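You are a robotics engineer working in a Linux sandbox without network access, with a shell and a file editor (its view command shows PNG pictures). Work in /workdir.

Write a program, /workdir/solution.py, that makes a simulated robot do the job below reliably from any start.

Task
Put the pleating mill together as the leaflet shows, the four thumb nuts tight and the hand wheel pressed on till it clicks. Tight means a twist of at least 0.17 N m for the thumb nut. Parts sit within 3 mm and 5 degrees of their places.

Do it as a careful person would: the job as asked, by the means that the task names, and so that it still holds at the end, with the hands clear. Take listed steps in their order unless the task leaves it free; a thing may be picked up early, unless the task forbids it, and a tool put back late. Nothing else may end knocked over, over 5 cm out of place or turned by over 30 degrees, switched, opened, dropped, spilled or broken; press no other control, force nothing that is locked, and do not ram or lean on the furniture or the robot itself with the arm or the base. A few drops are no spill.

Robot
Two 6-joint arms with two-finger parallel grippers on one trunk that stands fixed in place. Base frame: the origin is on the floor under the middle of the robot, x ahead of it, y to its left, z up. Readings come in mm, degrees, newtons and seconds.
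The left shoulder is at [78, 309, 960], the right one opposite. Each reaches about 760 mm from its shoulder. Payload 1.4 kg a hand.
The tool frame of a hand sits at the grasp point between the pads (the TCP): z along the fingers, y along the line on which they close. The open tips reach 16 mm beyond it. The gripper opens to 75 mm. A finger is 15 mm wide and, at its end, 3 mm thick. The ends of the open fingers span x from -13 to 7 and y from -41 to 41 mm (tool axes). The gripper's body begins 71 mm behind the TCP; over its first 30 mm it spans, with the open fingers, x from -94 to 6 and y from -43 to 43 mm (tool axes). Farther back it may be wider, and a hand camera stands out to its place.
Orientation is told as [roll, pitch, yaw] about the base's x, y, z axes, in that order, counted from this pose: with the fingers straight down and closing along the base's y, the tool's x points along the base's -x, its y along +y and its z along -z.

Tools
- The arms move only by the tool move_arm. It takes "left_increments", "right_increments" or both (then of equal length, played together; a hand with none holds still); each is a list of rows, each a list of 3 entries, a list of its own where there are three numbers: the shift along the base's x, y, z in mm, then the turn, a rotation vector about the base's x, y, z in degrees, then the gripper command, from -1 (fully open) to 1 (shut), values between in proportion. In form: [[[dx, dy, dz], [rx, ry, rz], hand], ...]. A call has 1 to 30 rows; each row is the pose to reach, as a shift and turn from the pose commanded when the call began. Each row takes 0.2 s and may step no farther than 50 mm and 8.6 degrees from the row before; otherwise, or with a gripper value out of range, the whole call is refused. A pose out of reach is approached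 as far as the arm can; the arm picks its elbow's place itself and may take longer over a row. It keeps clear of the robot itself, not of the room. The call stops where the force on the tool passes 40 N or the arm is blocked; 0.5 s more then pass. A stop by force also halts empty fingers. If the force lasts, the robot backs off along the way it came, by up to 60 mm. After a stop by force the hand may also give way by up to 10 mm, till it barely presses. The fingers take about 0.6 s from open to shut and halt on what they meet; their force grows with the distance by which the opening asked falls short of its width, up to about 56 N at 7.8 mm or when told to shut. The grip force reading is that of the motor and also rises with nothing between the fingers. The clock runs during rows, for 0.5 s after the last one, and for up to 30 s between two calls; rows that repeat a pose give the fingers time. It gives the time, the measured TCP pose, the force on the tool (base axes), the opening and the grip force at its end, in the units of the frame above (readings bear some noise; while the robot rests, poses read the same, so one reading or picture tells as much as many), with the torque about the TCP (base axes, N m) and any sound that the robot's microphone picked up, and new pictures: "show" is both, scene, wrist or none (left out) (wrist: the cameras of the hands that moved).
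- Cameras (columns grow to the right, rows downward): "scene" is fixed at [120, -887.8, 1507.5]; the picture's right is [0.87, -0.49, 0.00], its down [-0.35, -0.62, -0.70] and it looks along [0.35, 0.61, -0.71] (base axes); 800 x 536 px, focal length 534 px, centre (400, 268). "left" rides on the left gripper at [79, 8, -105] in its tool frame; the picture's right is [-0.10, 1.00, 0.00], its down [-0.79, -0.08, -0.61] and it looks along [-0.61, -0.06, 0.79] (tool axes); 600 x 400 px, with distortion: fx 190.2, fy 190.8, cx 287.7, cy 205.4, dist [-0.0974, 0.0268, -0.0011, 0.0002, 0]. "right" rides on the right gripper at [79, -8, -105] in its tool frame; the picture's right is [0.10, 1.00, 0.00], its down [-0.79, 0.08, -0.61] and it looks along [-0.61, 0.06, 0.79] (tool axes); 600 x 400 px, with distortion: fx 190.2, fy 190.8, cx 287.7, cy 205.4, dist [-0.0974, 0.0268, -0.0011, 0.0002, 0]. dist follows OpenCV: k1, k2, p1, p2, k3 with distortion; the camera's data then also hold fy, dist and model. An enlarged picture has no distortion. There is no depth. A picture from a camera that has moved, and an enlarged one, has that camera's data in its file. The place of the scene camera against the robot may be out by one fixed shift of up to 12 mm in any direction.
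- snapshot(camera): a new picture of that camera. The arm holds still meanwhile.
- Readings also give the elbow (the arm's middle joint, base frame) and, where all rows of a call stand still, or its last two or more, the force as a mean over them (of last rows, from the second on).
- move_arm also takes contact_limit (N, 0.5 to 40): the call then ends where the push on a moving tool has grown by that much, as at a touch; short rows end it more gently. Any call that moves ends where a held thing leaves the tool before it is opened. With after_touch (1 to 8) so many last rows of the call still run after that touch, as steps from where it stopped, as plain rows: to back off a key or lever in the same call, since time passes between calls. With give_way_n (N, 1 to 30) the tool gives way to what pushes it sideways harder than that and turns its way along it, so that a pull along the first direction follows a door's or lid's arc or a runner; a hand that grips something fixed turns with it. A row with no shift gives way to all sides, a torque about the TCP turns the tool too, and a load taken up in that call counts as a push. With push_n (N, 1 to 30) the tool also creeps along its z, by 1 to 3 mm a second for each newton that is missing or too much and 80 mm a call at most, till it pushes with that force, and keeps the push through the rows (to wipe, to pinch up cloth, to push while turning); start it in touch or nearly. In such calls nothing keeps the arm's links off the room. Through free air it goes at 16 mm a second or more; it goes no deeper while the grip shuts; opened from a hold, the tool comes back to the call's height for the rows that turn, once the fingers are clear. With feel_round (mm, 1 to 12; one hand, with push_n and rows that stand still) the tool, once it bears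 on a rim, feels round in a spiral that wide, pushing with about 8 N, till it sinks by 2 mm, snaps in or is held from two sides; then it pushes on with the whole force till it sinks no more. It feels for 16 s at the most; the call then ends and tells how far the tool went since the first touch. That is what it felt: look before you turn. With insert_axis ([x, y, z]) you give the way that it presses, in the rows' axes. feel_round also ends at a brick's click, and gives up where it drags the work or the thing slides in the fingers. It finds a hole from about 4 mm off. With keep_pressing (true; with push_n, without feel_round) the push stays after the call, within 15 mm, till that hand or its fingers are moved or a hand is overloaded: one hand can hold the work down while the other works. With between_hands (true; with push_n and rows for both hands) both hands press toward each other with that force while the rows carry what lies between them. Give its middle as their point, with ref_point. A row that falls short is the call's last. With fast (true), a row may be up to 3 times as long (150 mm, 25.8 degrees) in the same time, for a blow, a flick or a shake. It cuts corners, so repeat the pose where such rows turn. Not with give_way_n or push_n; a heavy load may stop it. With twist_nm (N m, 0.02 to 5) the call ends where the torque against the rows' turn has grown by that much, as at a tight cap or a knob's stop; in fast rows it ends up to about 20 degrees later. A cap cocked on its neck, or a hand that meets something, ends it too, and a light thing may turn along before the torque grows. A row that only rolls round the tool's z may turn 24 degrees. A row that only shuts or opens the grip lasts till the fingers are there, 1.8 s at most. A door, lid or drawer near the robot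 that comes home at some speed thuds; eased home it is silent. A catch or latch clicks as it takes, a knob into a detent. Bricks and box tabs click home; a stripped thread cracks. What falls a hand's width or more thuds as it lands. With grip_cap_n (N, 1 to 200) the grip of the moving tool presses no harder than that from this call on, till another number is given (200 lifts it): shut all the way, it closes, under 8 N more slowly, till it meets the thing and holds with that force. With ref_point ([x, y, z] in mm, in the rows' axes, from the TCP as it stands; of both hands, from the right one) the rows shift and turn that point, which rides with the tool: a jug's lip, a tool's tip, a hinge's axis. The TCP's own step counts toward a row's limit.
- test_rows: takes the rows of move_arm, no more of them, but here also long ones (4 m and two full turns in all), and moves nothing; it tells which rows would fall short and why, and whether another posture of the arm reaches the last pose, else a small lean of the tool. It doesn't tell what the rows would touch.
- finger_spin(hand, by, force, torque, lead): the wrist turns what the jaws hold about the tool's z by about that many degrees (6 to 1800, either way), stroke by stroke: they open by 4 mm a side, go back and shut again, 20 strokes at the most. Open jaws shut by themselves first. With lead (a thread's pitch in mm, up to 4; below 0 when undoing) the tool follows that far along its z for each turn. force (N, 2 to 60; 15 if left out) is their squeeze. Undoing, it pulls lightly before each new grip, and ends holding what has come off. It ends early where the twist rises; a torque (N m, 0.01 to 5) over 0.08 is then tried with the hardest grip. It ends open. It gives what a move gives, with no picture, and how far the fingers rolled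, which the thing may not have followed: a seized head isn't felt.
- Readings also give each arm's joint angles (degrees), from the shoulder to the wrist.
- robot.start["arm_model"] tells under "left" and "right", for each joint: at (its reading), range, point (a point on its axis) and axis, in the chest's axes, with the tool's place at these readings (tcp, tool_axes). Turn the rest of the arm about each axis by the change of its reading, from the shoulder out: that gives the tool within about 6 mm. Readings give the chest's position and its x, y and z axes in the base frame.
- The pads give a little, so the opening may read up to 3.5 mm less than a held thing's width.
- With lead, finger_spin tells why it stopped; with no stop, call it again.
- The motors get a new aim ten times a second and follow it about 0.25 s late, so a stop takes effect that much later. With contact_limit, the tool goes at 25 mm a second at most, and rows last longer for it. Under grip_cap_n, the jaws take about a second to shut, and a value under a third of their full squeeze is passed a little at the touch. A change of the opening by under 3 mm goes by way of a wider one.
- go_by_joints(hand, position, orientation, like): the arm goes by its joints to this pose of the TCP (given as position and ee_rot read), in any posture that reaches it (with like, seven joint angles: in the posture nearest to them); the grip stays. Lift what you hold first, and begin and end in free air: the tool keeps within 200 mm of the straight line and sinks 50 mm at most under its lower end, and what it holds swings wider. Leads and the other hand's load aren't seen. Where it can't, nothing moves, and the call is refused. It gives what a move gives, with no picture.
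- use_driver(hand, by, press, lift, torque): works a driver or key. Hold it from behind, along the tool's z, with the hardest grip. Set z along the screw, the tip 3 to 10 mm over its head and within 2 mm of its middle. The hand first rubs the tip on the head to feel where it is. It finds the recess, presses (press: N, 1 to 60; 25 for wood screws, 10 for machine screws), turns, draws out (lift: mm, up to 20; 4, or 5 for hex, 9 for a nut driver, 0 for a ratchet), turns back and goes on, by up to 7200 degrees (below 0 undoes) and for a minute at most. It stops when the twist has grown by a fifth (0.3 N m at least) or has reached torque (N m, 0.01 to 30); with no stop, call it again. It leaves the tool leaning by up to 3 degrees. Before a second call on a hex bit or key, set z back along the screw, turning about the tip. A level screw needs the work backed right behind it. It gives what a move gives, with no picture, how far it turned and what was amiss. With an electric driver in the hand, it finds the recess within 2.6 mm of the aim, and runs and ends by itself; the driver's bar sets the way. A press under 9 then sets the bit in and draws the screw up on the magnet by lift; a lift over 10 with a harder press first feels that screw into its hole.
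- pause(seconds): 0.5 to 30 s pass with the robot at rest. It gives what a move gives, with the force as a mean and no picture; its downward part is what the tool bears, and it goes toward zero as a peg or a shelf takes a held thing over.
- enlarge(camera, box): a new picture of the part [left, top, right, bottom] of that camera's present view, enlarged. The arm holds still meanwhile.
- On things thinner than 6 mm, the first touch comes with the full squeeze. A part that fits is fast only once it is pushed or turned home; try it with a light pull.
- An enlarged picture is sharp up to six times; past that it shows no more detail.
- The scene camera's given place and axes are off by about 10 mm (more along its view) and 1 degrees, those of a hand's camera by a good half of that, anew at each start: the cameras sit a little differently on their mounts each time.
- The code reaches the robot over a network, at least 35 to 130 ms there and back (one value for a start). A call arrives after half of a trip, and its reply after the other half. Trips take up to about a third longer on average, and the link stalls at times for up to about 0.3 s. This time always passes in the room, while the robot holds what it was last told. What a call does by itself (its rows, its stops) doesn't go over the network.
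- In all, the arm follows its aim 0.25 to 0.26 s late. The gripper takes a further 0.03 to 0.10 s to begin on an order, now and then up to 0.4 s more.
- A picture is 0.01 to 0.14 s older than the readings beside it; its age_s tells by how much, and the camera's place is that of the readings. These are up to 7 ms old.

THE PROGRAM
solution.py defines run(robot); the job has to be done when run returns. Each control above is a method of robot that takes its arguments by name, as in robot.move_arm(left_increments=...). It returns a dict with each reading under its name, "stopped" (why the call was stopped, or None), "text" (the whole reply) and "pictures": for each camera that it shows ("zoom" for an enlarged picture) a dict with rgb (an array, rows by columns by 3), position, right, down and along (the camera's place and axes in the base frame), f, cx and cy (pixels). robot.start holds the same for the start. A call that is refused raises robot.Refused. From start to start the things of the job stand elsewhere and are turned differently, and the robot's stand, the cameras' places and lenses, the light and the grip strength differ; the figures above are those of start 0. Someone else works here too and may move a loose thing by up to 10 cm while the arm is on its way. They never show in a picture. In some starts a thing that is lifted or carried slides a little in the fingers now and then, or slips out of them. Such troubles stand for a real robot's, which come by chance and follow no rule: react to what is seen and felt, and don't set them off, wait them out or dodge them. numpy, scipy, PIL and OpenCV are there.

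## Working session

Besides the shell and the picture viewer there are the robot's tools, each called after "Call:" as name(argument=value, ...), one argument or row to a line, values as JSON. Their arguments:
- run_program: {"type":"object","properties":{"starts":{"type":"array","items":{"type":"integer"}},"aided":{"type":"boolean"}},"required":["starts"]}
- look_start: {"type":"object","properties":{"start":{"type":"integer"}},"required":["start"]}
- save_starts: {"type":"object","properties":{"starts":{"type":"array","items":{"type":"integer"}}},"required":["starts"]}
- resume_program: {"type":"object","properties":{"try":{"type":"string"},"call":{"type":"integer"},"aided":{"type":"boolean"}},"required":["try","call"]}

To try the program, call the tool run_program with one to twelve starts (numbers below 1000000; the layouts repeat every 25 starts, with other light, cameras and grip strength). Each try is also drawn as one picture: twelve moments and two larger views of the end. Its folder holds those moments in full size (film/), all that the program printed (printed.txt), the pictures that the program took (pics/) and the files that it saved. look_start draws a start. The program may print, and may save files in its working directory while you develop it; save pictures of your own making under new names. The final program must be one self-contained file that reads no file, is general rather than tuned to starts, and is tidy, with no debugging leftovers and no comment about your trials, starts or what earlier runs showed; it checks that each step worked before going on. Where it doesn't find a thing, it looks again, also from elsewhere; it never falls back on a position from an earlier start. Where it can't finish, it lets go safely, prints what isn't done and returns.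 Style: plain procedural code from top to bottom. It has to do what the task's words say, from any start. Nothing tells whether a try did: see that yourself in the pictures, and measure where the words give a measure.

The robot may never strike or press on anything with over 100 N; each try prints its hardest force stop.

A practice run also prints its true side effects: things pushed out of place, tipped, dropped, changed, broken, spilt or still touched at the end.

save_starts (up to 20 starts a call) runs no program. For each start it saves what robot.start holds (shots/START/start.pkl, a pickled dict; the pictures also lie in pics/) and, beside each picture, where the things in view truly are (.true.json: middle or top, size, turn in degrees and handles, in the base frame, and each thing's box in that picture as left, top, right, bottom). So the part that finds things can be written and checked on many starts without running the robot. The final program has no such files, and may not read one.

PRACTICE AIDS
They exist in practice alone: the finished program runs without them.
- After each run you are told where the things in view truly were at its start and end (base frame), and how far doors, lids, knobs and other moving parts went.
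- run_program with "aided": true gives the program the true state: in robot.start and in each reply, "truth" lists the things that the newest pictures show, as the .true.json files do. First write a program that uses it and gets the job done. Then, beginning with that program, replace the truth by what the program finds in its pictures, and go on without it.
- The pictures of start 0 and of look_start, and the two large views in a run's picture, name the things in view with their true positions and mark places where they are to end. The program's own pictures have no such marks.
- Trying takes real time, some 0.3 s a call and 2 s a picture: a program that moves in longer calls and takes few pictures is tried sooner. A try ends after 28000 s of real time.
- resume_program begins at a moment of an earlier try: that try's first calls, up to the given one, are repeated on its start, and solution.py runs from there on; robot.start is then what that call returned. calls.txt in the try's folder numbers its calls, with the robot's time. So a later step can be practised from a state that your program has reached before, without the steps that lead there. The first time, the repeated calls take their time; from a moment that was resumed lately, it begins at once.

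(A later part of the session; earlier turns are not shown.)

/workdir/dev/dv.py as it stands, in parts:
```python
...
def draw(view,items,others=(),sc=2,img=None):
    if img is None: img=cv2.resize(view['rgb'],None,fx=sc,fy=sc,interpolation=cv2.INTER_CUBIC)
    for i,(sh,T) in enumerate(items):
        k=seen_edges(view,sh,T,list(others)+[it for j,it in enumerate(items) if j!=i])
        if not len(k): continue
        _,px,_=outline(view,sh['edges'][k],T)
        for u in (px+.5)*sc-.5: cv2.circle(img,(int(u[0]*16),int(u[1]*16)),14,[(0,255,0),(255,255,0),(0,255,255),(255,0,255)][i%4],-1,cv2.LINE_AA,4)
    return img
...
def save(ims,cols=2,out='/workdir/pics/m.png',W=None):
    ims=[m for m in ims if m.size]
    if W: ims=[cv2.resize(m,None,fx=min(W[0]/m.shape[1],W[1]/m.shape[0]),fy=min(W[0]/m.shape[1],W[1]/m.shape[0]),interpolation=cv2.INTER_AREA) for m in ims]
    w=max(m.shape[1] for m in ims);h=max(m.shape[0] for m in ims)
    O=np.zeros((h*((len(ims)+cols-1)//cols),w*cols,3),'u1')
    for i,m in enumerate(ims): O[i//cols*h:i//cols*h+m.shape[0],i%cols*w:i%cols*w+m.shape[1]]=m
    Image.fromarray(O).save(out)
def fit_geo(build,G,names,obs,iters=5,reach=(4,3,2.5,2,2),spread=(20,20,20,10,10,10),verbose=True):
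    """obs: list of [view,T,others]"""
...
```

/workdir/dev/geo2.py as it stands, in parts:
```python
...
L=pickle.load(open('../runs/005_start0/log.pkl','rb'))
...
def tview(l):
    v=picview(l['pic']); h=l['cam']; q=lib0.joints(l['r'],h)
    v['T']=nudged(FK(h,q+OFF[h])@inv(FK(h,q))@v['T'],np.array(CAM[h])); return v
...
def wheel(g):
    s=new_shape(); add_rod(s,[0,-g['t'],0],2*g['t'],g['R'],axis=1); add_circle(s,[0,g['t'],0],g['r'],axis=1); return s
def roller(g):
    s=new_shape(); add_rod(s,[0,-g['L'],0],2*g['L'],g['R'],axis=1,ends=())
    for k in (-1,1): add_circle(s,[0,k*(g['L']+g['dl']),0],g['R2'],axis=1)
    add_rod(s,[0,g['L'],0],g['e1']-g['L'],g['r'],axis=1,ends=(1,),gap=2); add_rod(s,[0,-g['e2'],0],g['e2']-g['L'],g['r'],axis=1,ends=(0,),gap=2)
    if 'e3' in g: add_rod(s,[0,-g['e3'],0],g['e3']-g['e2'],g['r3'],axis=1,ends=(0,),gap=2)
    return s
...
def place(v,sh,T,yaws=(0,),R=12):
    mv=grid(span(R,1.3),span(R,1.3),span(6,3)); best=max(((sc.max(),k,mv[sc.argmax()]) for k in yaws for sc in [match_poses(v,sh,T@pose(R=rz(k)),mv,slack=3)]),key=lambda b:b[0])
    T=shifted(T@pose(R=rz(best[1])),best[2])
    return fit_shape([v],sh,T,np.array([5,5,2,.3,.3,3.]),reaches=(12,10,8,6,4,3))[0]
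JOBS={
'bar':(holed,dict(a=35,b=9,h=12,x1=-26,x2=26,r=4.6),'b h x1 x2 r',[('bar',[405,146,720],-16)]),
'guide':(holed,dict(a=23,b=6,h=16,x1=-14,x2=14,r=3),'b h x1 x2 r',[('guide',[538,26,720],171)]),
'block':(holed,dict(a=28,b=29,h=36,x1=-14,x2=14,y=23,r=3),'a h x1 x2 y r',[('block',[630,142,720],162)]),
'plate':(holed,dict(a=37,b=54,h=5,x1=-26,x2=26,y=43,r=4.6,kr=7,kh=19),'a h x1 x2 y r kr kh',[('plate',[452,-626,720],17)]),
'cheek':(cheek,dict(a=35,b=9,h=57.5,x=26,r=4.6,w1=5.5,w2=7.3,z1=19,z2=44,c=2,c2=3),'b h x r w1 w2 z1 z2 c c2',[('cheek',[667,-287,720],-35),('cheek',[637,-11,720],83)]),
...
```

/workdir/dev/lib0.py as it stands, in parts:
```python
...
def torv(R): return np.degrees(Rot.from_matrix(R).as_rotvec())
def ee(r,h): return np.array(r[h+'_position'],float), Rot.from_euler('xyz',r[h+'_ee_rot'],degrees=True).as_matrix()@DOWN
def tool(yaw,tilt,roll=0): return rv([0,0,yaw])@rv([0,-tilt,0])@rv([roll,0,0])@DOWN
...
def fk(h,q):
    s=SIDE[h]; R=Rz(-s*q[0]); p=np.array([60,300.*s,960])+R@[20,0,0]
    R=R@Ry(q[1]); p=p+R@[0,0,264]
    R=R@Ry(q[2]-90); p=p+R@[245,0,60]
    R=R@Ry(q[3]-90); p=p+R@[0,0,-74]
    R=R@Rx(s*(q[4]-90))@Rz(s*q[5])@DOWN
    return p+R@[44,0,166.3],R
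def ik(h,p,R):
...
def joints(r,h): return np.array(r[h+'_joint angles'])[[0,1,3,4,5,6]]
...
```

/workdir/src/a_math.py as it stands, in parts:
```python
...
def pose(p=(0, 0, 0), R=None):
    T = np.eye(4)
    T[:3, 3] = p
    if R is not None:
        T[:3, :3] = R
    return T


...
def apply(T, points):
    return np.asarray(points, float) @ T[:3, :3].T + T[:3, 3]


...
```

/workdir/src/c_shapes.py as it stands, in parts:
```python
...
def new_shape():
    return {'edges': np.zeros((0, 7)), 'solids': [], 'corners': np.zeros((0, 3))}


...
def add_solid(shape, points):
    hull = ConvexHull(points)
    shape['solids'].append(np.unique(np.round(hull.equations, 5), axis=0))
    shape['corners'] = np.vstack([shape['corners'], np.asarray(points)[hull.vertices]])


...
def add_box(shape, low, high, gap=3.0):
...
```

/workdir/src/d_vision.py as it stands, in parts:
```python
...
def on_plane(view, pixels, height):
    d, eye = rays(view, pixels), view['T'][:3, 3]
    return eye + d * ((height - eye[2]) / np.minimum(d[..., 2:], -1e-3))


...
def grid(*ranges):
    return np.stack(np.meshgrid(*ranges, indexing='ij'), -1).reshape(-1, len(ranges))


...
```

```bash
cd /workdir; cd dev; cat > trk.py <<'E'
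import pickle,numpy as np,lib0
for s in (0,3,9):
    log,trk=pickle.load(open(f'../runs/006_start{s}/log.pkl','rb'))
    print('start',s)
    q0=trk[-1][1]
    for h,qc,r in trk[7:]:
        q=lib0.ik(h,*lib0.ee(r,h))[0]
        print('%5.2f'%(qc-q0)[0],q-q0,'lag',qc-q,r[h+'_force'],r[h+'_wrist_torque'])
E
python trk.py
```

```text
start 0
-3.00 [-1.11 -2.76 -3.44 -2.79 -1.6  -1.84] lag [-1.89 -0.24  0.44 -0.21 -1.4  -1.16] [-6.1, -1.7, -1.2] [0.0, 0.07, -0.05]
 0.00 [ 1.46 -0.37  0.37 -0.56  0.58  1.11] lag [-1.46  0.37 -0.37  0.56 -0.58 -1.11] [5.6, 1.4, 0.0] [0.1, 0.01, 0.02]
 0.15 [ 1.42 -0.16  0.69 -0.38  0.61  1.12] lag [-1.27  0.31 -0.54  0.53 -0.46 -0.97] [-9.0, -2.1, -1.9] [0.01, -0.09, -0.06]
 0.30 [1.59 0.43 0.25 0.2  0.87 1.2 ] lag [-1.29 -0.13  0.05  0.1  -0.57 -0.9 ] [-8.3, -2.8, -1.5] [0.0, -0.05, -0.01]
 0.15 [1.59 0.49 0.04 0.25 0.84 1.11] lag [-1.44 -0.34  0.11 -0.1  -0.69 -0.96] [-4.6, -2.5, -0.5] [0.01, -0.1, 0.02]
 0.00 [ 1.63  0.5  -0.3   0.08  0.9   1.12] lag [-1.63 -0.5   0.3  -0.08 -0.9  -1.12] [7.9, 3.6, 0.9] [0.04, 0.1, 0.02]
-0.20 [ 1.41  0.46 -0.39 -0.1   0.82  1.1 ] lag [-1.61 -0.66  0.19 -0.1  -1.02 -1.3 ] [-0.7, 0.2, -0.5] [0.03, 0.01, -0.06]
-0.40 [ 1.17  0.26 -0.25 -0.67  0.51  0.95] lag [-1.57 -0.66 -0.15  0.27 -0.91 -1.35] [1.1, 0.7, -0.4] [-0.03, -0.02, 0.02]
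-0.60 [ 0.94  0.31 -0.78 -0.51  0.27  0.18] lag [-1.54 -0.91  0.18 -0.09 -0.87 -0.78] [-7.1, -2.5, -2.2] [0.02, -0.08, 0.02]
-0.90 [ 0.58 -0.33 -0.75 -1.03 -0.03  0.18] lag [-1.48 -0.57 -0.15  0.13 -0.87 -1.08] [3.0, 1.2, -0.3] [-0.03, 0.01, -0.01]
-1.20 [ 0.24 -0.82 -0.64 -1.67 -0.4  -0.33] lag [-1.44 -0.38 -0.56  0.47 -0.8  -0.87] [7.2, 3.6, 2.3] [-0.06, 0.06, -0.07]
-1.60 [ 0.02 -1.47 -0.7  -2.37 -0.48 -0.5 ] lag [-1.62 -0.13 -0.9   0.77 -1.12 -1.1 ] [7.3, 2.2, 0.9] [0.02, 0.11, 0.06]
-1.80 [-0.35 -1.51 -1.1  -2.46 -1.13 -1.  ] lag [-1.45 -0.29 -0.7   0.66 -0.67 -0.8 ] [-2.3, -0.1, -2.0] [0.01, 0.0, -0.07]
-1.40 [-0.07 -1.51 -0.81 -2.33 -0.61 -0.58] lag [-1.33  0.11 -0.59  0.93 -0.79 -0.82] [-3.9, -1.8, -0.5] [0.07, -0.03, 0.02]
-1.00 [ 0.29 -1.21 -0.68 -1.64 -0.3  -0.39] lag [-1.29  0.21 -0.32  0.64 -0.7  -0.61] [-2.5, -1.4, -0.2] [0.06, -0.04, 0.0]
-0.60 [ 0.76 -0.4  -0.46 -1.14  0.2   0.43] lag [-1.36 -0.2  -0.14  0.54 -0.8  -1.03] [-7.0, -3.3, -2.4] [0.02, -0.08, 0.05]
-0.20 [ 1.04 -0.23  0.27 -1.11  0.4   0.63] lag [-1.24  0.03 -0.47  0.91 -0.6  -0.83] [4.1, 1.1, 0.9] [0.0, 0.05, 0.01]
 0.00 [ 1.36  0.1   0.31 -0.67  0.63  0.86] lag [-1.36 -0.1  -0.31  0.67 -0.63 -0.86] [-7.3, -4.0, -1.0] [0.08, -0.11, 0.03]
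 0.00 [ 1.35  0.08  0.28 -0.61  0.62  0.85] lag [-1.35 -0.08 -0.28  0.61 -0.62 -0.85] [-1.8, -1.4, 0.1] [-0.01, 0.02, 0.02]
start 3
-3.00 [-1.14 -2.57 -3.94 -2.57 -1.71 -1.71] lag [-1.86 -0.43  0.94 -0.43 -1.29 -1.29] [2.4, 0.1, 3.0] [0.05, 0.11, 0.01]
 0.00 [ 1.68  0.34 -0.75  0.15  0.41  1.24] lag [-1.68 -0.34  0.75 -0.15 -0.41 -1.24] [5.9, 1.8, 1.6] [-0.02, 0.07, 0.03]
 0.15 [ 1.68  0.52 -0.19  0.    0.41  1.18] lag [-1.53 -0.37  0.34  0.15 -0.26 -1.03] [-0.1, -0.8, 1.0] [0.0, 0.0, 0.0]
 0.30 [1.68 0.62 0.06 0.07 0.48 1.19] lag [-1.38 -0.32  0.24  0.23 -0.18 -0.89] [0.3, -0.2, -0.6] [0.03, -0.02, 0.02]
 0.15 [ 1.59  0.71 -0.52  0.55  0.44  1.1 ] lag [-1.44 -0.56  0.67 -0.4  -0.29 -0.95] [-2.0, -0.6, -0.3] [0.02, -0.02, 0.0]
 0.00 [ 1.52  0.67 -0.26  0.02  0.44  1.04] lag [-1.52 -0.67  0.26 -0.02 -0.44 -1.04] [-0.2, 0.6, -1.3] [0.06, -0.01, -0.03]
-0.20 [ 1.42  0.68 -0.45  0.21  0.5   0.94] lag [-1.62 -0.88  0.25 -0.41 -0.7  -1.14] [-5.0, -0.9, -1.8] [0.05, -0.03, -0.02]
-0.40 [ 1.12  0.5  -1.06  0.19  0.38  0.73] lag [-1.52 -0.9   0.66 -0.59 -0.78 -1.13] [-1.9, -0.3, -1.0] [0.02, -0.01, -0.03]
-0.60 [ 0.88  0.39 -1.04 -0.33  0.21  0.67] lag [-1.48 -0.99  0.44 -0.27 -0.81 -1.27] [1.6, 1.4, -0.6] [-0.01, 0.05, -0.02]
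-0.90 [ 0.53  0.2  -1.77 -0.43  0.04  0.14] lag [-1.43 -1.1   0.87 -0.47 -0.94 -1.04] [2.0, 1.4, 0.2] [-0.02, 0.07, 0.08]
-1.20 [ 0.29 -0.06 -2.12 -0.35 -0.33 -0.1 ] lag [-1.49 -1.14  0.92 -0.85 -0.87 -1.1 ] [2.7, 1.9, -0.5] [-0.05, 0.04, -0.03]
-1.60 [-0.03 -0.64 -2.06 -1.16 -0.84 -0.68] lag [-1.57 -0.96  0.46 -0.44 -0.76 -0.92] [-9.2, -2.3, -2.6] [-0.04, -0.1, -0.01]
-1.80 [-0.16 -0.94 -2.09 -1.52 -0.76 -0.82] lag [-1.64 -0.86  0.29 -0.28 -1.04 -0.98] [0.5, 0.6, 0.3] [-0.01, -0.02, 0.0]
-1.40 [ 0.15 -1.08 -1.16 -1.81 -0.64 -0.53] lag [-1.55 -0.32 -0.24  0.41 -0.76 -0.87] [-7.4, -2.9, -1.3] [0.1, -0.02, 0.01]
-1.00 [ 0.29 -1.05 -0.85 -1.45 -0.57 -0.3 ] lag [-1.29  0.05 -0.15  0.45 -0.43 -0.7 ] [2.6, 1.1, 1.3] [0.0, 0.01, 0.04]
-0.60 [ 0.81 -0.49 -0.5  -0.82  0.    0.48] lag [-1.41 -0.11 -0.1   0.22 -0.6  -1.08] [6.7, 1.6, 0.6] [0.04, 0.08, 0.0]
-0.20 [ 0.98 -0.31  0.66 -1.14  0.15  0.58] lag [-1.18  0.11 -0.86  0.94 -0.35 -0.78] [-6.1, -3.2, -2.2] [0.05, -0.04, 0.01]
 0.00 [ 1.27 -0.25  0.48 -0.7   0.41  0.77] lag [-1.27  0.25 -0.48  0.7  -0.41 -0.77] [1.6, -0.2, 1.1] [0.01, 0.02, 0.04]
 0.00 [ 1.26 -0.25  0.53 -0.75  0.4   0.76] lag [-1.26  0.25 -0.53  0.75 -0.4  -0.76] [-0.3, -0.2, 0.8] [0.01, 0.01, 0.02]
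start 9
-3.00 [-2.89 -3.89 -1.71 -4.09 -2.82 -3.08] lag [-0.11  0.89 -1.29  1.09 -0.18  0.08] [-1.4, -0.1, 1.7] [-0.06, 0.09, -0.03]
 0.00 [-0.21 -0.86  1.69 -1.64 -0.09 -0.13] lag [ 0.21  0.86 -1.69  1.64  0.09  0.13] [-7.1, -2.6, -1.3] [-0.03, -0.07, -0.05]
 0.15 [ 0.05 -0.82  1.89 -1.47  0.06 -0.15] lag [ 0.1   0.97 -1.74  1.62  0.09  0.3 ] [1.8, -0.1, 1.1] [-0.02, 0.0, 0.02]
 0.30 [ 0.05 -0.41  1.95 -1.04 -0.05 -0.03] lag [ 0.25  0.71 -1.65  1.34  0.35  0.33] [-0.8, 0.1, 1.1] [-0.04, 0.0, 0.03]
 0.15 [ 0.1  -0.41  1.58 -0.76  0.07  0.02] lag [ 0.05  0.56 -1.43  0.91  0.08  0.13] [-1.6, -0.5, -0.6] [-0.01, -0.01, -0.02]
 0.00 [ 0.05 -0.5   1.83 -1.32  0.08 -0.05] lag [-0.05  0.5  -1.83  1.32 -0.08  0.05] [-1.0, -0.6, 0.0] [-0.02, 0.01, 0.01]
-0.20 [-0.19 -0.58  1.61 -1.36 -0.31 -0.09] lag [-0.01  0.38 -1.81  1.16  0.11 -0.11] [1.6, 1.2, 0.1] [-0.02, 0.03, -0.02]
-0.40 [-0.18 -0.76  1.71 -2.06 -0.2  -0.2 ] lag [-0.22  0.36 -2.11  1.66 -0.2  -0.2 ] [2.6, 1.0, 0.3] [0.0, 0.04, -0.01]
-0.60 [-0.41 -1.26  1.74 -2.42 -0.46 -0.26] lag [-0.19  0.66 -2.34  1.82 -0.14 -0.34] [8.8, 3.5, 0.1] [0.0, 0.07, 0.02]
-0.90 [-0.62 -1.43  1.32 -2.44 -0.59 -0.99] lag [-0.28  0.53 -2.22  1.54 -0.31  0.09] [2.2, 0.4, -1.5] [-0.01, -0.03, 0.03]
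-1.20 [-0.97 -1.49  0.6  -2.37 -0.93 -1.15] lag [-0.23  0.29 -1.8   1.17 -0.27 -0.05] [-6.5, -2.2, -2.1] [0.01, -0.05, -0.01]
-1.60 [-1.52 -2.08  0.88 -3.18 -1.45 -1.3 ] lag [-0.08  0.48 -2.48  1.58 -0.15 -0.3 ] [-2.1, 1.0, -0.2] [0.02, -0.04, -0.05]
-1.80 [-1.65 -2.2   0.25 -3.33 -1.67 -1.61] lag [-0.15  0.4  -2.05  1.53 -0.13 -0.19] [1.7, 0.7, -0.8] [-0.02, 0.03, 0.0]
-1.40 [-1.52 -2.29  0.95 -3.35 -1.68 -1.57] lag [ 0.12  0.89 -2.35  1.95  0.28  0.17] [4.0, 1.5, 1.2] [0.0, 0.02, 0.03]
-1.00 [-1.1  -2.1   0.93 -2.6  -1.02 -1.01] lag [ 0.1   1.1  -1.93  1.6   0.02  0.01] [1.1, -0.5, 0.3] [0.01, 0.01, -0.03]
-0.60 [-0.71 -1.62  1.53 -2.37 -0.8  -0.8 ] lag [ 0.11  1.02 -2.13  1.77  0.2   0.2 ] [3.7, 0.9, 2.0] [0.02, 0.03, 0.05]
-0.20 [-0.27 -1.13  1.76 -1.55 -0.27 -0.09] lag [ 0.07  0.93 -1.96  1.35  0.07 -0.11] [-1.7, -0.7, -0.1] [-0.01, 0.03, 0.03]
 0.00 [-0.13 -0.98  2.03 -1.55  0.02 -0.04] lag [ 0.13  0.98 -2.03  1.55 -0.02  0.04] [-8.3, -2.3, -0.7] [-0.03, -0.08, -0.03]
 0.00 [-0.01 -0.99  1.99 -1.41  0.02 -0.03] lag [ 0.01  0.99 -1.99  1.41 -0.02  0.03] [-1.5, -1.8, -0.7] [0.02, -0.01, 0.01]
```

```bash
cd /workdir/dev; cat > trk.py <<'E'
import pickle,numpy as np,lib0
for s in range(12):
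    log,trk=pickle.load(open(f'../runs/006_start{s}/log.pkl','rb'))
    q0=trk[-1][1]; E=[]
    for h,qc,r in trk:
        p,R=lib0.ee(r,h); pc,Rc=lib0.fk(h,qc)
        E.append(np.r_[p-pc,lib0.torv(R@Rc.T)])
        if s in(0,9): print(h[0],'%5.2f'%(qc-q0)[0],E[-1],'q',lib0.joints(r,h)-qc,r['t'],r['stopped'])
    E=np.array(E); print('start',s,E[8:].mean(0),E[8:].std(0))
E
python trk.py; sed -n 1,12p ../runs/006_start0/calls.txt | cut -c1-300
```

```text
l -24.38 [-1.3   0.3   0.1  -0.29 -0.1   0.04] q [-0.18 -0.36  0.38 -0.16 -0.38 -0.09] 1.7 None
r -51.91 [-3.5   8.3  -1.5  -0.4  -0.03  0.12] q [ 0.95 -3.19  5.62 -2.62  0.45  0.7 ] 4.5 None
l 11.82 [-2.6  10.1  -1.9  -0.6  -0.15  0.15] q [-1.18 -4.33  7.93 -4.1  -0.65 -0.9 ] 6.6 None
l -34.46 [-1.5  12.7  -3.4  -0.19 -0.4   0.56] q [-2.5   0.06  0.8  -1.06 -0.61 -1.81] 8.9 None
r -24.19 [-3.4  9.5 -5.4 -0.   0.3  0.2] q [ 1.43 -1.1   2.74 -1.39  0.34  1.19] 10.5 None
r -24.19 [-3.9   9.5  -4.6   0.1   0.2   0.42] q [ 1.43 -1.3   2.84 -1.39  0.24  1.09] 12.3 None
r  9.46 [-2.4   9.5  -3.    0.01 -0.1   0.2 ] q [ 1.28  0.4   0.21 -0.57  0.27  1.02] 14.1 None
r -3.00 [-3.32 13.44  0.22 -0.5  -0.13  0.15] q [ 1.84  0.19 -0.3   0.14  1.42  1.16] 15.7 None
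r  0.00 [-3.   11.2   1.6   0.16 -0.58  0.2 ] q [ 1.44 -0.31  0.3  -0.46  0.62  1.16] 16.8 None
r  0.15 [-3.48  9.6   0.19  0.11 -0.32  0.21] q [ 1.19 -0.26  0.45 -0.51  0.47  1.01] 17.5 None
r  0.30 [-2.86  9.51 -0.64 -0.12 -0.11  0.23] q [ 1.24  0.09 -0.1  -0.06  0.52  0.86] 18.3 None
r  0.15 [-3.88 10.2  -2.21 -0.32  0.19  0.28] q [ 1.49  0.44 -0.25  0.19  0.77  1.01] 19.0 None
r  0.00 [-3.5  11.6  -2.5  -0.4   0.1   0.23] q [ 1.64  0.49 -0.2   0.04  0.92  1.16] 19.8 None
r -0.20 [-4.07 11.05 -4.44 -0.52  0.36  0.01] q [ 1.64  0.59 -0.2   0.04  1.02  1.26] 20.5 None
r -0.40 [-4.13 11.13 -5.9  -0.39  0.38 -0.03] q [ 1.54  0.69  0.2  -0.36  0.92  1.36] 21.3 None
r -0.60 [-4.07 10.52 -6.59 -0.68  0.6   0.45] q [ 1.54  0.89 -0.1   0.04  0.92  0.86] 22.1 None
r -0.90 [-4.19 10.26 -5.42 -0.45  0.44  0.12] q [ 1.44  0.59  0.1  -0.06  0.82  1.06] 22.8 None
r -1.20 [-4.36 10.03 -5.7  -0.42  0.33  0.3 ] q [ 1.44  0.39  0.5  -0.46  0.82  0.86] 23.7 None
r -1.60 [-4.66 10.81 -5.21 -0.49  0.09  0.1 ] q [ 1.64  0.09  0.9  -0.76  1.12  1.06] 24.4 None
r -1.80 [-4.18 10.62 -5.54 -0.27  0.25  0.42] q [ 1.44  0.19  0.8  -0.76  0.62  0.76] 25.2 None
r -1.40 [-2.02  9.81 -1.19 -0.12 -0.53  0.22] q [ 1.34 -0.21  0.6  -0.96  0.72  0.76] 25.9 None
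r -1.00 [-1.88  9.58  0.76 -0.13 -0.62  0.43] q [ 1.34 -0.11  0.2  -0.56  0.72  0.66] 26.7 None
r -0.60 [-2.07 10.12 -1.79 -0.15 -0.29  0.08] q [ 1.34  0.19  0.2  -0.56  0.82  1.06] 27.4 None
r -0.20 [-1.67  9.45 -1.24 -0.   -0.53  0.23] q [ 1.24 -0.01  0.4  -0.86  0.62  0.76] 28.2 None
r  0.00 [-2.4  10.2  -1.8  -0.1  -0.34  0.32] q [ 1.34  0.09  0.3  -0.66  0.62  0.86] 29.2 None
r  0.00 [-2.4  10.1  -1.5  -0.1  -0.34  0.32] q [ 1.34 -0.01  0.3  -0.66  0.62  0.86] 31.8 None
start 0 [-3.27 10.32 -2.73 -0.24 -0.05  0.23] [0.96 0.62 2.47 0.22 0.39 0.13]
start 1 [-3.84 11.07 -2.2  -0.21  0.18  0.25] [1.82 0.92 2.62 0.24 0.51 0.16]
start 2 [-3.12 10.58 -3.33 -0.21  0.1   0.33] [0.58 0.76 1.73 0.23 0.31 0.15]
start 3 [-3.32 11.15 -2.9  -0.16  0.21  0.32] [0.86 1.16 2.47 0.32 0.47 0.15]
start 4 [-2.87  9.93 -3.55 -0.21 -0.04  0.12] [0.93 0.84 2.52 0.22 0.4  0.15]
start 5 [-2.7  10.12 -2.86 -0.19  0.18  0.34] [0.97 1.   2.38 0.24 0.38 0.17]
start 6 [-3.61  9.72 -2.07 -0.19 -0.02  0.19] [0.98 0.57 2.38 0.18 0.36 0.16]
start 7 [-4.63 11.86 -2.58 -0.22  0.16  0.32] [0.84 0.74 2.07 0.24 0.29 0.16]
start 8 [-0.8  -0.37 -0.34  0.04  0.07  0.05] [1.   0.79 2.2  0.23 0.32 0.17]
l -24.38 [-2.8   1.3   0.2   0.29  0.1   0.06] q [-0.08 -0.56  0.68 -0.06  0.32 -0.09] 2.3 None
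r -51.91 [-0.4   5.9  -3.7  -0.45 -0.33 -0.08] q [ 0.75 -2.79  5.42 -3.32  0.35  0.8 ] 5.0 None
l 11.82 [ 5.7  14.7   2.1  -1.53 -2.08  0.24] q [-2.28 -5.43  8.83 -6.1  -0.75 -1.9 ] 7.2 None
l -34.46 [-2.9  19.7  -2.6   0.1  -0.1   0.42] q [-3.6   0.46  0.1  -0.46 -0.61 -3.11] 9.6 None
r -24.19 [-1.    6.2  -1.9   0.1   0.3   0.12] q [ 0.93 -0.2   0.74 -0.29  0.14  0.79] 11.3 None
r -24.19 [-0.9   5.7  -1.9   0.1   0.    0.22] q [ 0.83 -0.4   1.04 -0.59  0.04  0.59] 13.0 None
r  9.46 [ 0.3   0.    1.2   0.33 -0.47  0.17] q [-0.12 -0.7   1.01 -0.87 -0.13 -0.28] 14.9 None
r -3.00 [-0.92  0.14  1.62  0.01 -0.72  0.07] q [ 0.14 -0.81  1.1  -0.96  0.12 -0.14] 16.6 None
r  0.00 [ 0.1  -1.7  -0.4   0.29 -0.75 -0.06] q [-0.16 -0.91  1.7  -1.66 -0.08 -0.14] 17.6 None
r  0.15 [-0.38 -1.    0.19  0.24 -0.8   0.21] q [-0.11 -0.96  1.75 -1.61 -0.03 -0.29] 18.4 None
r  0.30 [-1.16 -1.79 -1.74  0.31 -0.3   0.2 ] q [-0.26 -0.81  1.7  -1.36 -0.28 -0.34] 19.2 None
r  0.15 [-2.28 -1.1  -2.21  0.03 -0.03  0.11] q [-0.01 -0.56  1.45 -0.91 -0.13 -0.19] 20.0 None
r  0.00 [-2.7  -0.8  -4.4  -0.09 -0.02  0.06] q [ 0.04 -0.51  1.8  -1.26  0.02 -0.04] 20.8 None
r -0.20 [-3.47 -0.65 -5.54  0.05  0.31 -0.04] q [ 0.04 -0.31  1.7  -1.06 -0.08  0.16] 21.6 None
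r -0.40 [-3.13  0.43 -6.7  -0.11  0.04 -0.05] q [ 0.24 -0.31  2.1  -1.66  0.22  0.16] 22.4 None
r -0.60 [-3.27  0.42 -5.39  0.08 -0.13 -0.18] q [ 0.24 -0.61  2.3  -1.76  0.12  0.36] 23.2 None
r -0.90 [-3.89  0.26 -6.22 -0.35  0.05  0.22] q [ 0.24 -0.51  2.3  -1.66  0.32 -0.14] 24.0 None
r -1.20 [-3.46  0.13 -6.3  -0.31  0.26  0.05] q [ 0.24 -0.31  1.9  -1.26  0.22  0.06] 24.8 None
r -1.60 [-4.36 -0.89 -8.11 -0.12  0.4  -0.25] q [ 0.04 -0.41  2.4  -1.56  0.12  0.26] 25.6 None
r -1.80 [-2.88  0.22 -6.34 -0.05  0.1  -0.08] q [ 0.14 -0.41  2.   -1.56  0.12  0.16] 26.4 None
r -1.40 [-1.92 -0.99 -3.39  0.3  -0.41  0.17] q [-0.16 -0.81  2.2  -1.86 -0.28 -0.24] 27.2 None
r -1.00 [-1.18 -1.22  0.26  0.26 -0.72 -0.08] q [-0.06 -1.01  1.8  -1.46 -0.08  0.06] 27.9 None
r -0.60 [-1.57 -1.08 -1.39  0.29 -0.59  0.16] q [-0.16 -1.01  2.1  -1.66 -0.18 -0.24] 28.8 None
r -0.20 [-2.57 -1.25 -1.64  0.21 -0.27 -0.14] q [-0.06 -0.91  2.   -1.36 -0.08  0.06] 29.6 None
r  0.00 [-1.8  -1.9  -1.4   0.13 -0.48 -0.1 ] q [-0.16 -1.01  2.   -1.46  0.02 -0.04] 30.3 None
r  0.00 [-2.5  -1.1  -1.3   0.1  -0.39 -0.  ] q [ 0.04 -1.01  2.   -1.46  0.02 -0.04] 32.9 None
start 9 [-2.36 -0.78 -3.45  0.07 -0.21  0.01] [1.17 0.74 2.61 0.2  0.36 0.14]
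start 10 [-0.61  0.41 -1.01 -0.07  0.12  0.01] [0.71 0.77 2.33 0.19 0.29 0.15]
start 11 [-0.01 -0.64 -0.01 -0.05 -0.09  0.07] [1.   0.73 2.44 0.25 0.34 0.15]
1 0.1 s enlarge
2 0.2 s enlarge
3 1.7 s move_arm
4 1.8 s enlarge
5 4.5 s move_arm
6 4.5 s enlarge
7 4.6 s enlarge
8 6.6 s move_arm
9 6.6 s enlarge
10 6.7 s enlarge
11 8.9 s move_arm
12 8.9 s enlarge
```

```bash
cd /workdir/dev; python - <<'E'
from dv import *
import lib0
for p,y,t,h in (([400,330,1040],0,12,'left'),([400,-520,1040],-10,12,'right'),([420,80,1040],-5,14,'left'),([420,-330,1040],0,14,'right'),([420,-100,1040],5,14,'right'),([520,-140,900],15,25,'right')):
    print(p,lib0.ik(h,p,lib0.tool(y,t)))
ims=[]
for s in (2,9):
    log,trk=pickle.load(open(f'../runs/006_start{s}/log.pkl','rb'))
    ims+=[l['pic']['rgb'] for l in log if l['tag']=='survey']+[[l['pic']['rgb'] for l in log if l['tag']=='fingers'][0]]
save(ims,3)
E
```

```text
[400, 330, 1040] (array([-4.92, 15.86, 71.72, 80.46, 88.98, -4.81]), np.float64(64.60797879230876), np.float64(7.54378309134168))
[400, -520, 1040] (array([-32.45,  34.69,  43.88,  90.32,  85.45, -22.  ]), np.float64(17.71764666470932), np.float64(-2.315479518829221))
[420, 80, 1040] (array([31.28, 38.73, 37.07, 91.6 , 96.15, 25.6 ]), np.float64(10.637246947113397), np.float64(-3.5998236548529974))
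[420, -330, 1040] (array([-4.73, 18.7 , 68.06, 79.29, 88.86, -4.59]), np.float64(56.84673282656365), np.float64(8.712770882486666))
[420, -100, 1040] (array([28.92, 34.3 , 44.59, 88.27, 95.63, 23.28]), np.float64(18.56514028819271), np.float64(-0.2657203382246962))
[520, -140, 900] (array([19.46, 36.21, 75.9 , 42.96, 91.88,  4.04]), np.float64(74.00926772620357), np.float64(45.03746132450087))
```

View /workdir/pics/m.png

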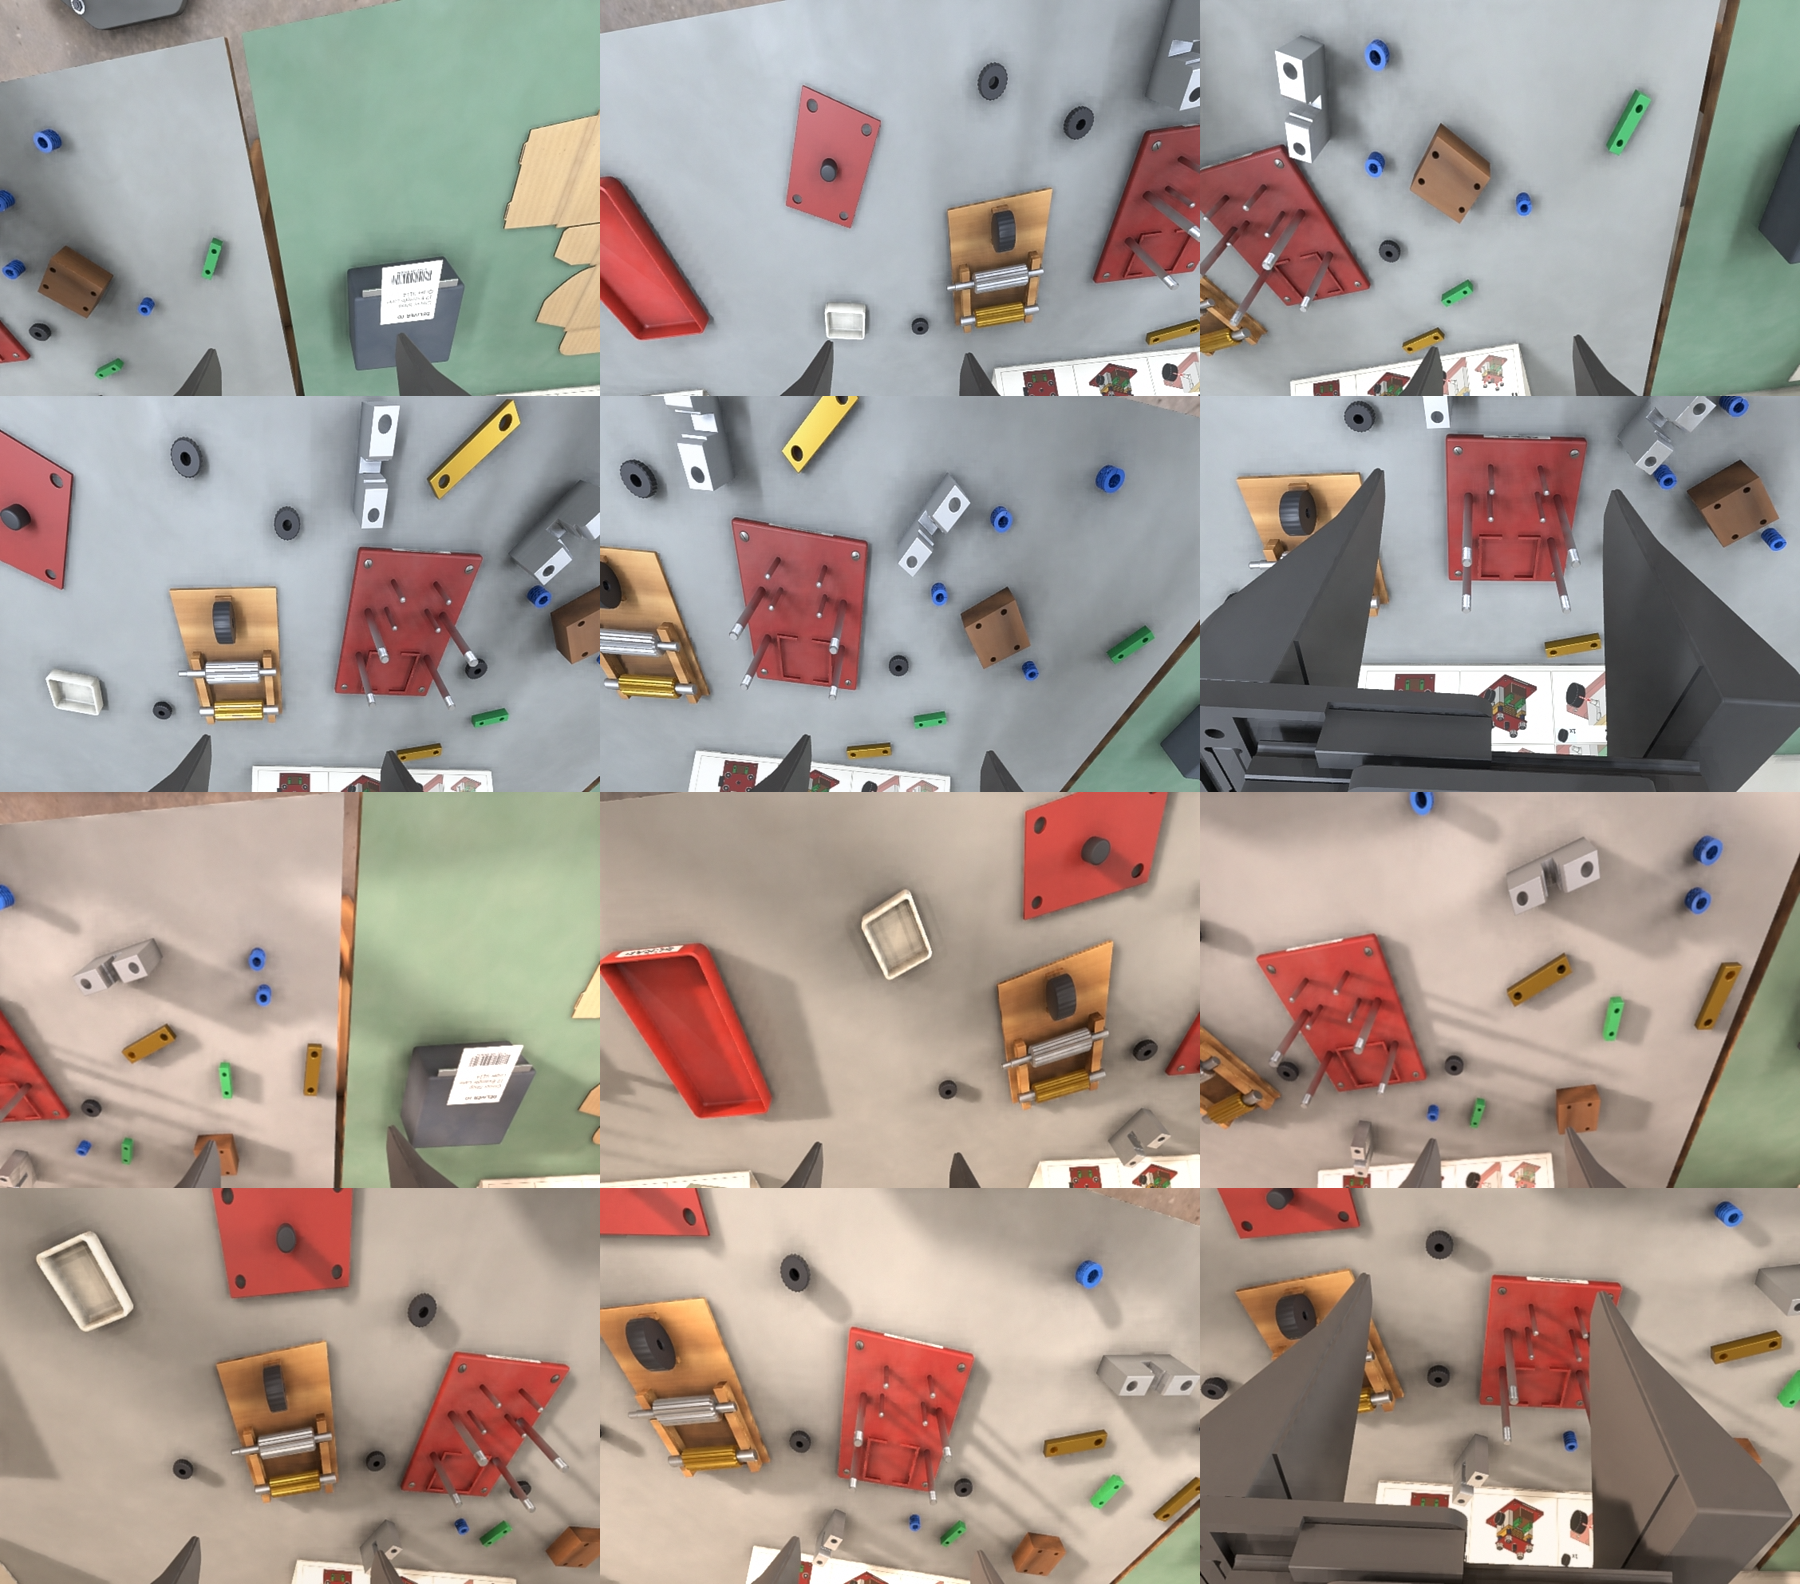

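```bash
cd /workdir/dev; cat > geo4.py <<'E'
from geo2 import *
def rack(g):
    s=new_shape(); add_box(s,[g['x0'],-g['W'],0],[g['x1'],g['W'],g['t']])
    for k in (-1,1):
        y0,y1=sorted([k*g['y0'],k*g['y1']])
        add_box(s,[g['r0'],y0,g['t']],[g['r1'],y1,g['h']])
    for a,b in ((g['w0'],g['w1']),(g['w2'],g['w3'])): add_box(s,[a,-g['wy'],g['t']],[b,g['wy'],g['wh']])
    return s
G=dict(x0=-95,x1=80,W=52,t=6,y0=38,y1=48,r0=-16,r1=76,h=27,w0=-82,w1=-74,w2=-45,w3=-37,wy=10,wh=16)
ims=[]
for i in (61,26,27,29,30,31,33,35):
    v=tview(L[i]); T=pose(np.array([503,-346,720.])+([8,8,0] if L[i]['cam']=='right' else [0,14,0]),rz(-17))
    c=on_plane(v,[300,198],735)
    # rectified top view in the rack frame
    for zz in (726,):
        P=apply(T,np.c_[grid(np.arange(110,-110,-.5),np.arange(80,-80,-.5)),np.full(440*320,zz-720)])
    ims.append(v['rgb'])
save(ims,4,W=(480,320))
E
python geo4.py; python - <<'E'
from geo2 import *
save([L[i]['pic']['rgb'] for i in (2,4,6,8,1,7)],3,out='/workdir/pics/m2.png',W=(640,430))
E
```

```text
(no output)
```

View /workdir/pics/m.png

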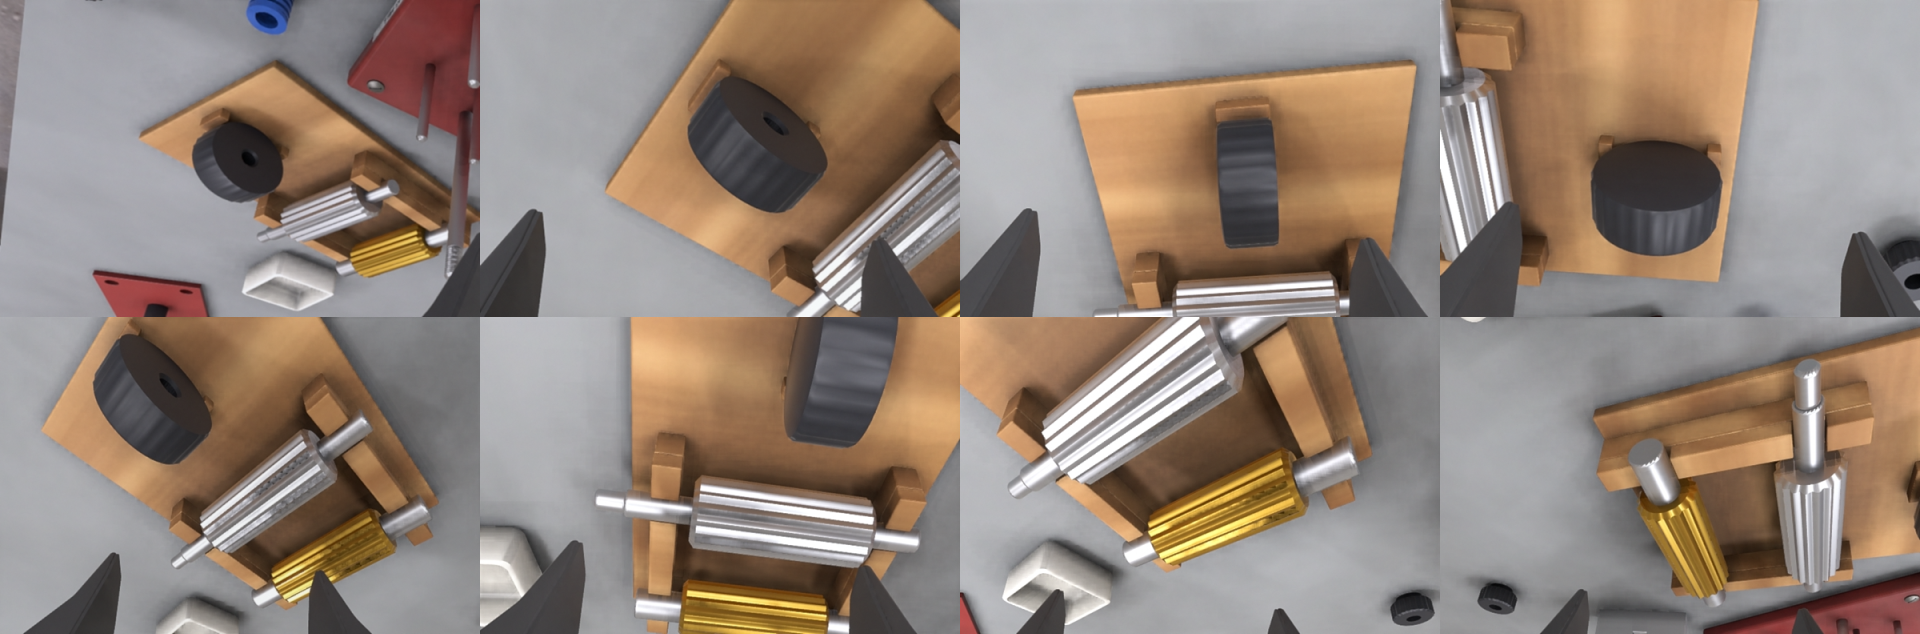

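View /workdir/pics/m2.png

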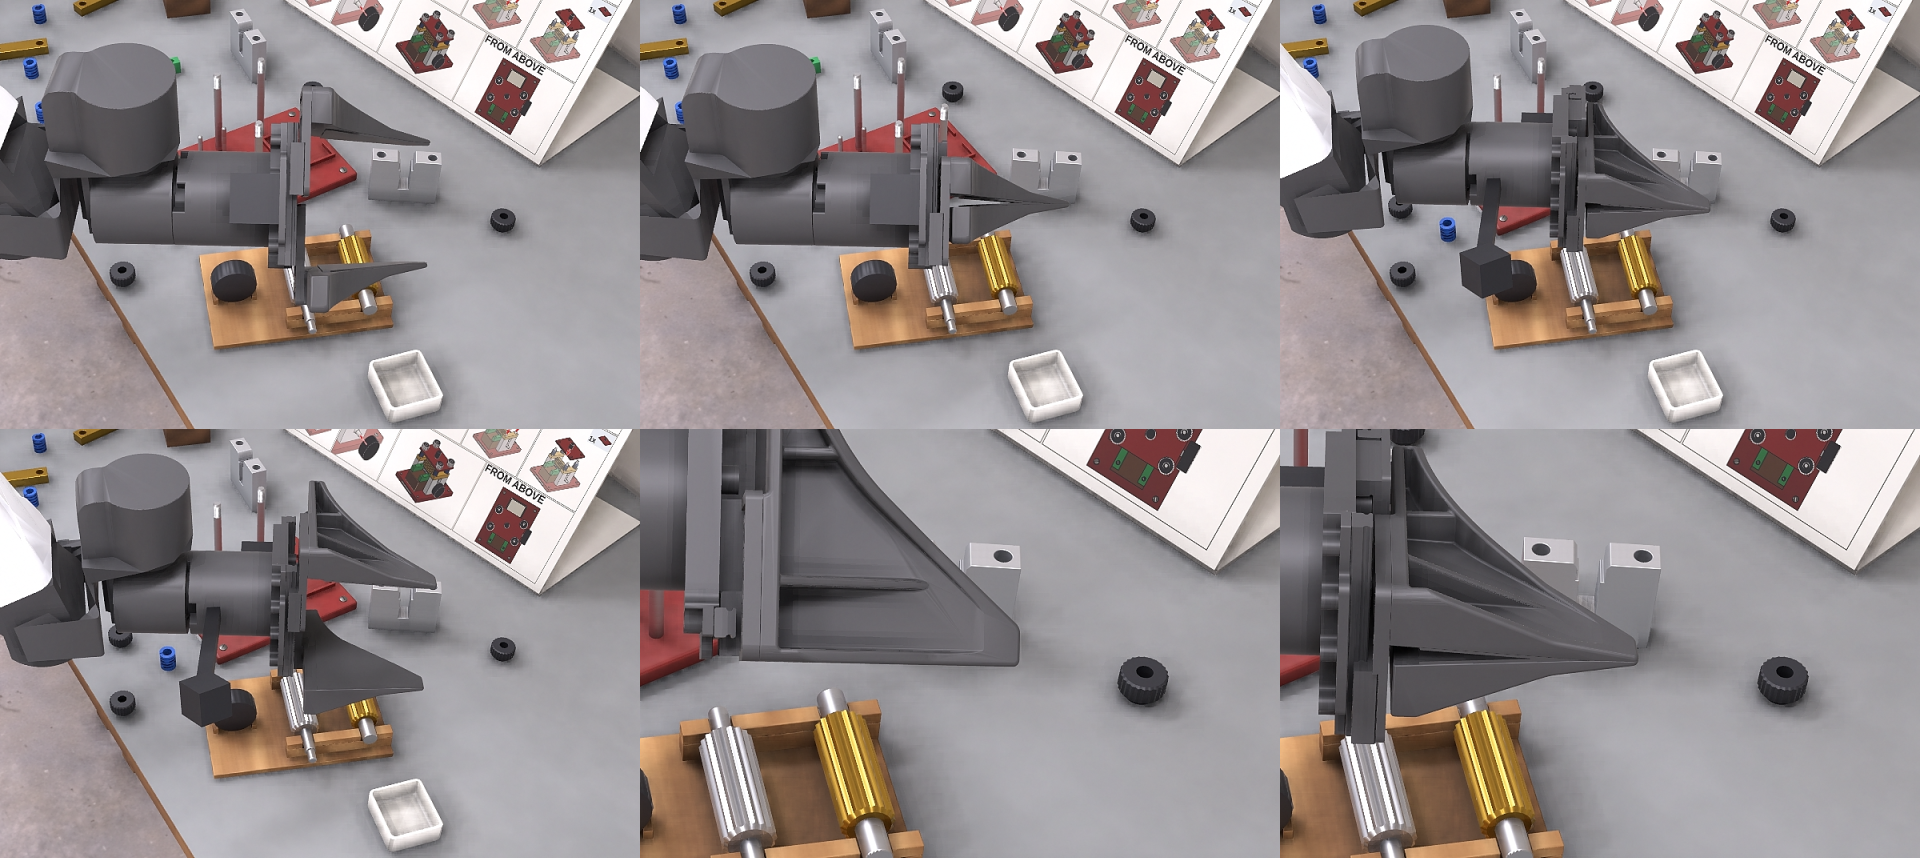

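```bash
cd /workdir/dev; cat > geo4.py <<'E'
from geo2 import *
def rack(g):
    s=new_shape(); add_box(s,[g['x0'],-g['W'],0],[g['x1'],g['W'],g['t']])
    for k in (-1,1):
        y0,y1=sorted([k*g['y0'],k*g['y1']])
        add_box(s,[g['r0'],y0,g['t']],[g['r1'],y1,g['h']])
    for a,b in ((g['w0'],g['w1']),(g['w2'],g['w3'])): add_box(s,[a,-g['wy'],g['t']],[b,g['wy'],g['wh']])
    return s
G=dict(x0=-90,x1=76,W=55,t=6,y0=38,y1=48,r0=-16,r1=76,h=24,w0=-83,w1=-79,w2=-45,w3=-41,wy=10,wh=14)
ims=[]; obs=[]
st=roller(JOBS['steel'][1]); br=roller(JOBS['brass'][1]); wh=wheel(JOBS['wheel'][1])
for i in (61,26,27,28,29,30,31,32,33,34,35):
    v=tview(L[i]); T=pose(np.array([503,-346,720.])+([8,8,0] if L[i]['cam']=='right' else [0,14,0]),rz(-19))
    al=new_shape()
    for sh,p in ((st,[0,0,23]),(br,[57.5,0,25]),(wh,[-62,0,26.5])):
        e=sh['edges'].copy(); e[:,:3]+=p; al['edges']=np.vstack([al['edges'],e]); add_solid(al,sh['corners']*[.9,.6,.9]+p)
    T=place(v,al,T,(-2,0,2),22)
    oth=[(sh,T@pose(p)) for sh,p in ((st,[0,0,23]),(br,[57.5,0,25]),(wh,[-62,0,26.5]))]
    obs.append([v,T,oth])
G=fit_geo(rack,G,list(G),obs,iters=20,reach=(25,25,20,20,15,15,12,12,10,8,8,6,6,5,4,4,3),spread=(.3,.3,.3,.1,.1,.3))
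for v,T,oth in obs[:8]: ims.append(draw(v,[(rack(G),T)]+oth,sc=1))
save(ims,4,W=(480,320))
E
python geo4.py
```

```text
share 0.653 {'x0': -89.16, 'x1': 81.45, 'W': 57.87, 't': 0.07, 'y0': 38.4, 'y1': 48.24, 'r0': -18.47, 'r1': 81.45, 'h': 19.38, 'w0': -83.07, 'w1': -78.38, 'w2': -45.64, 'w3': -40.9, 'wy': 8.88, 'wh': 6.38}
```

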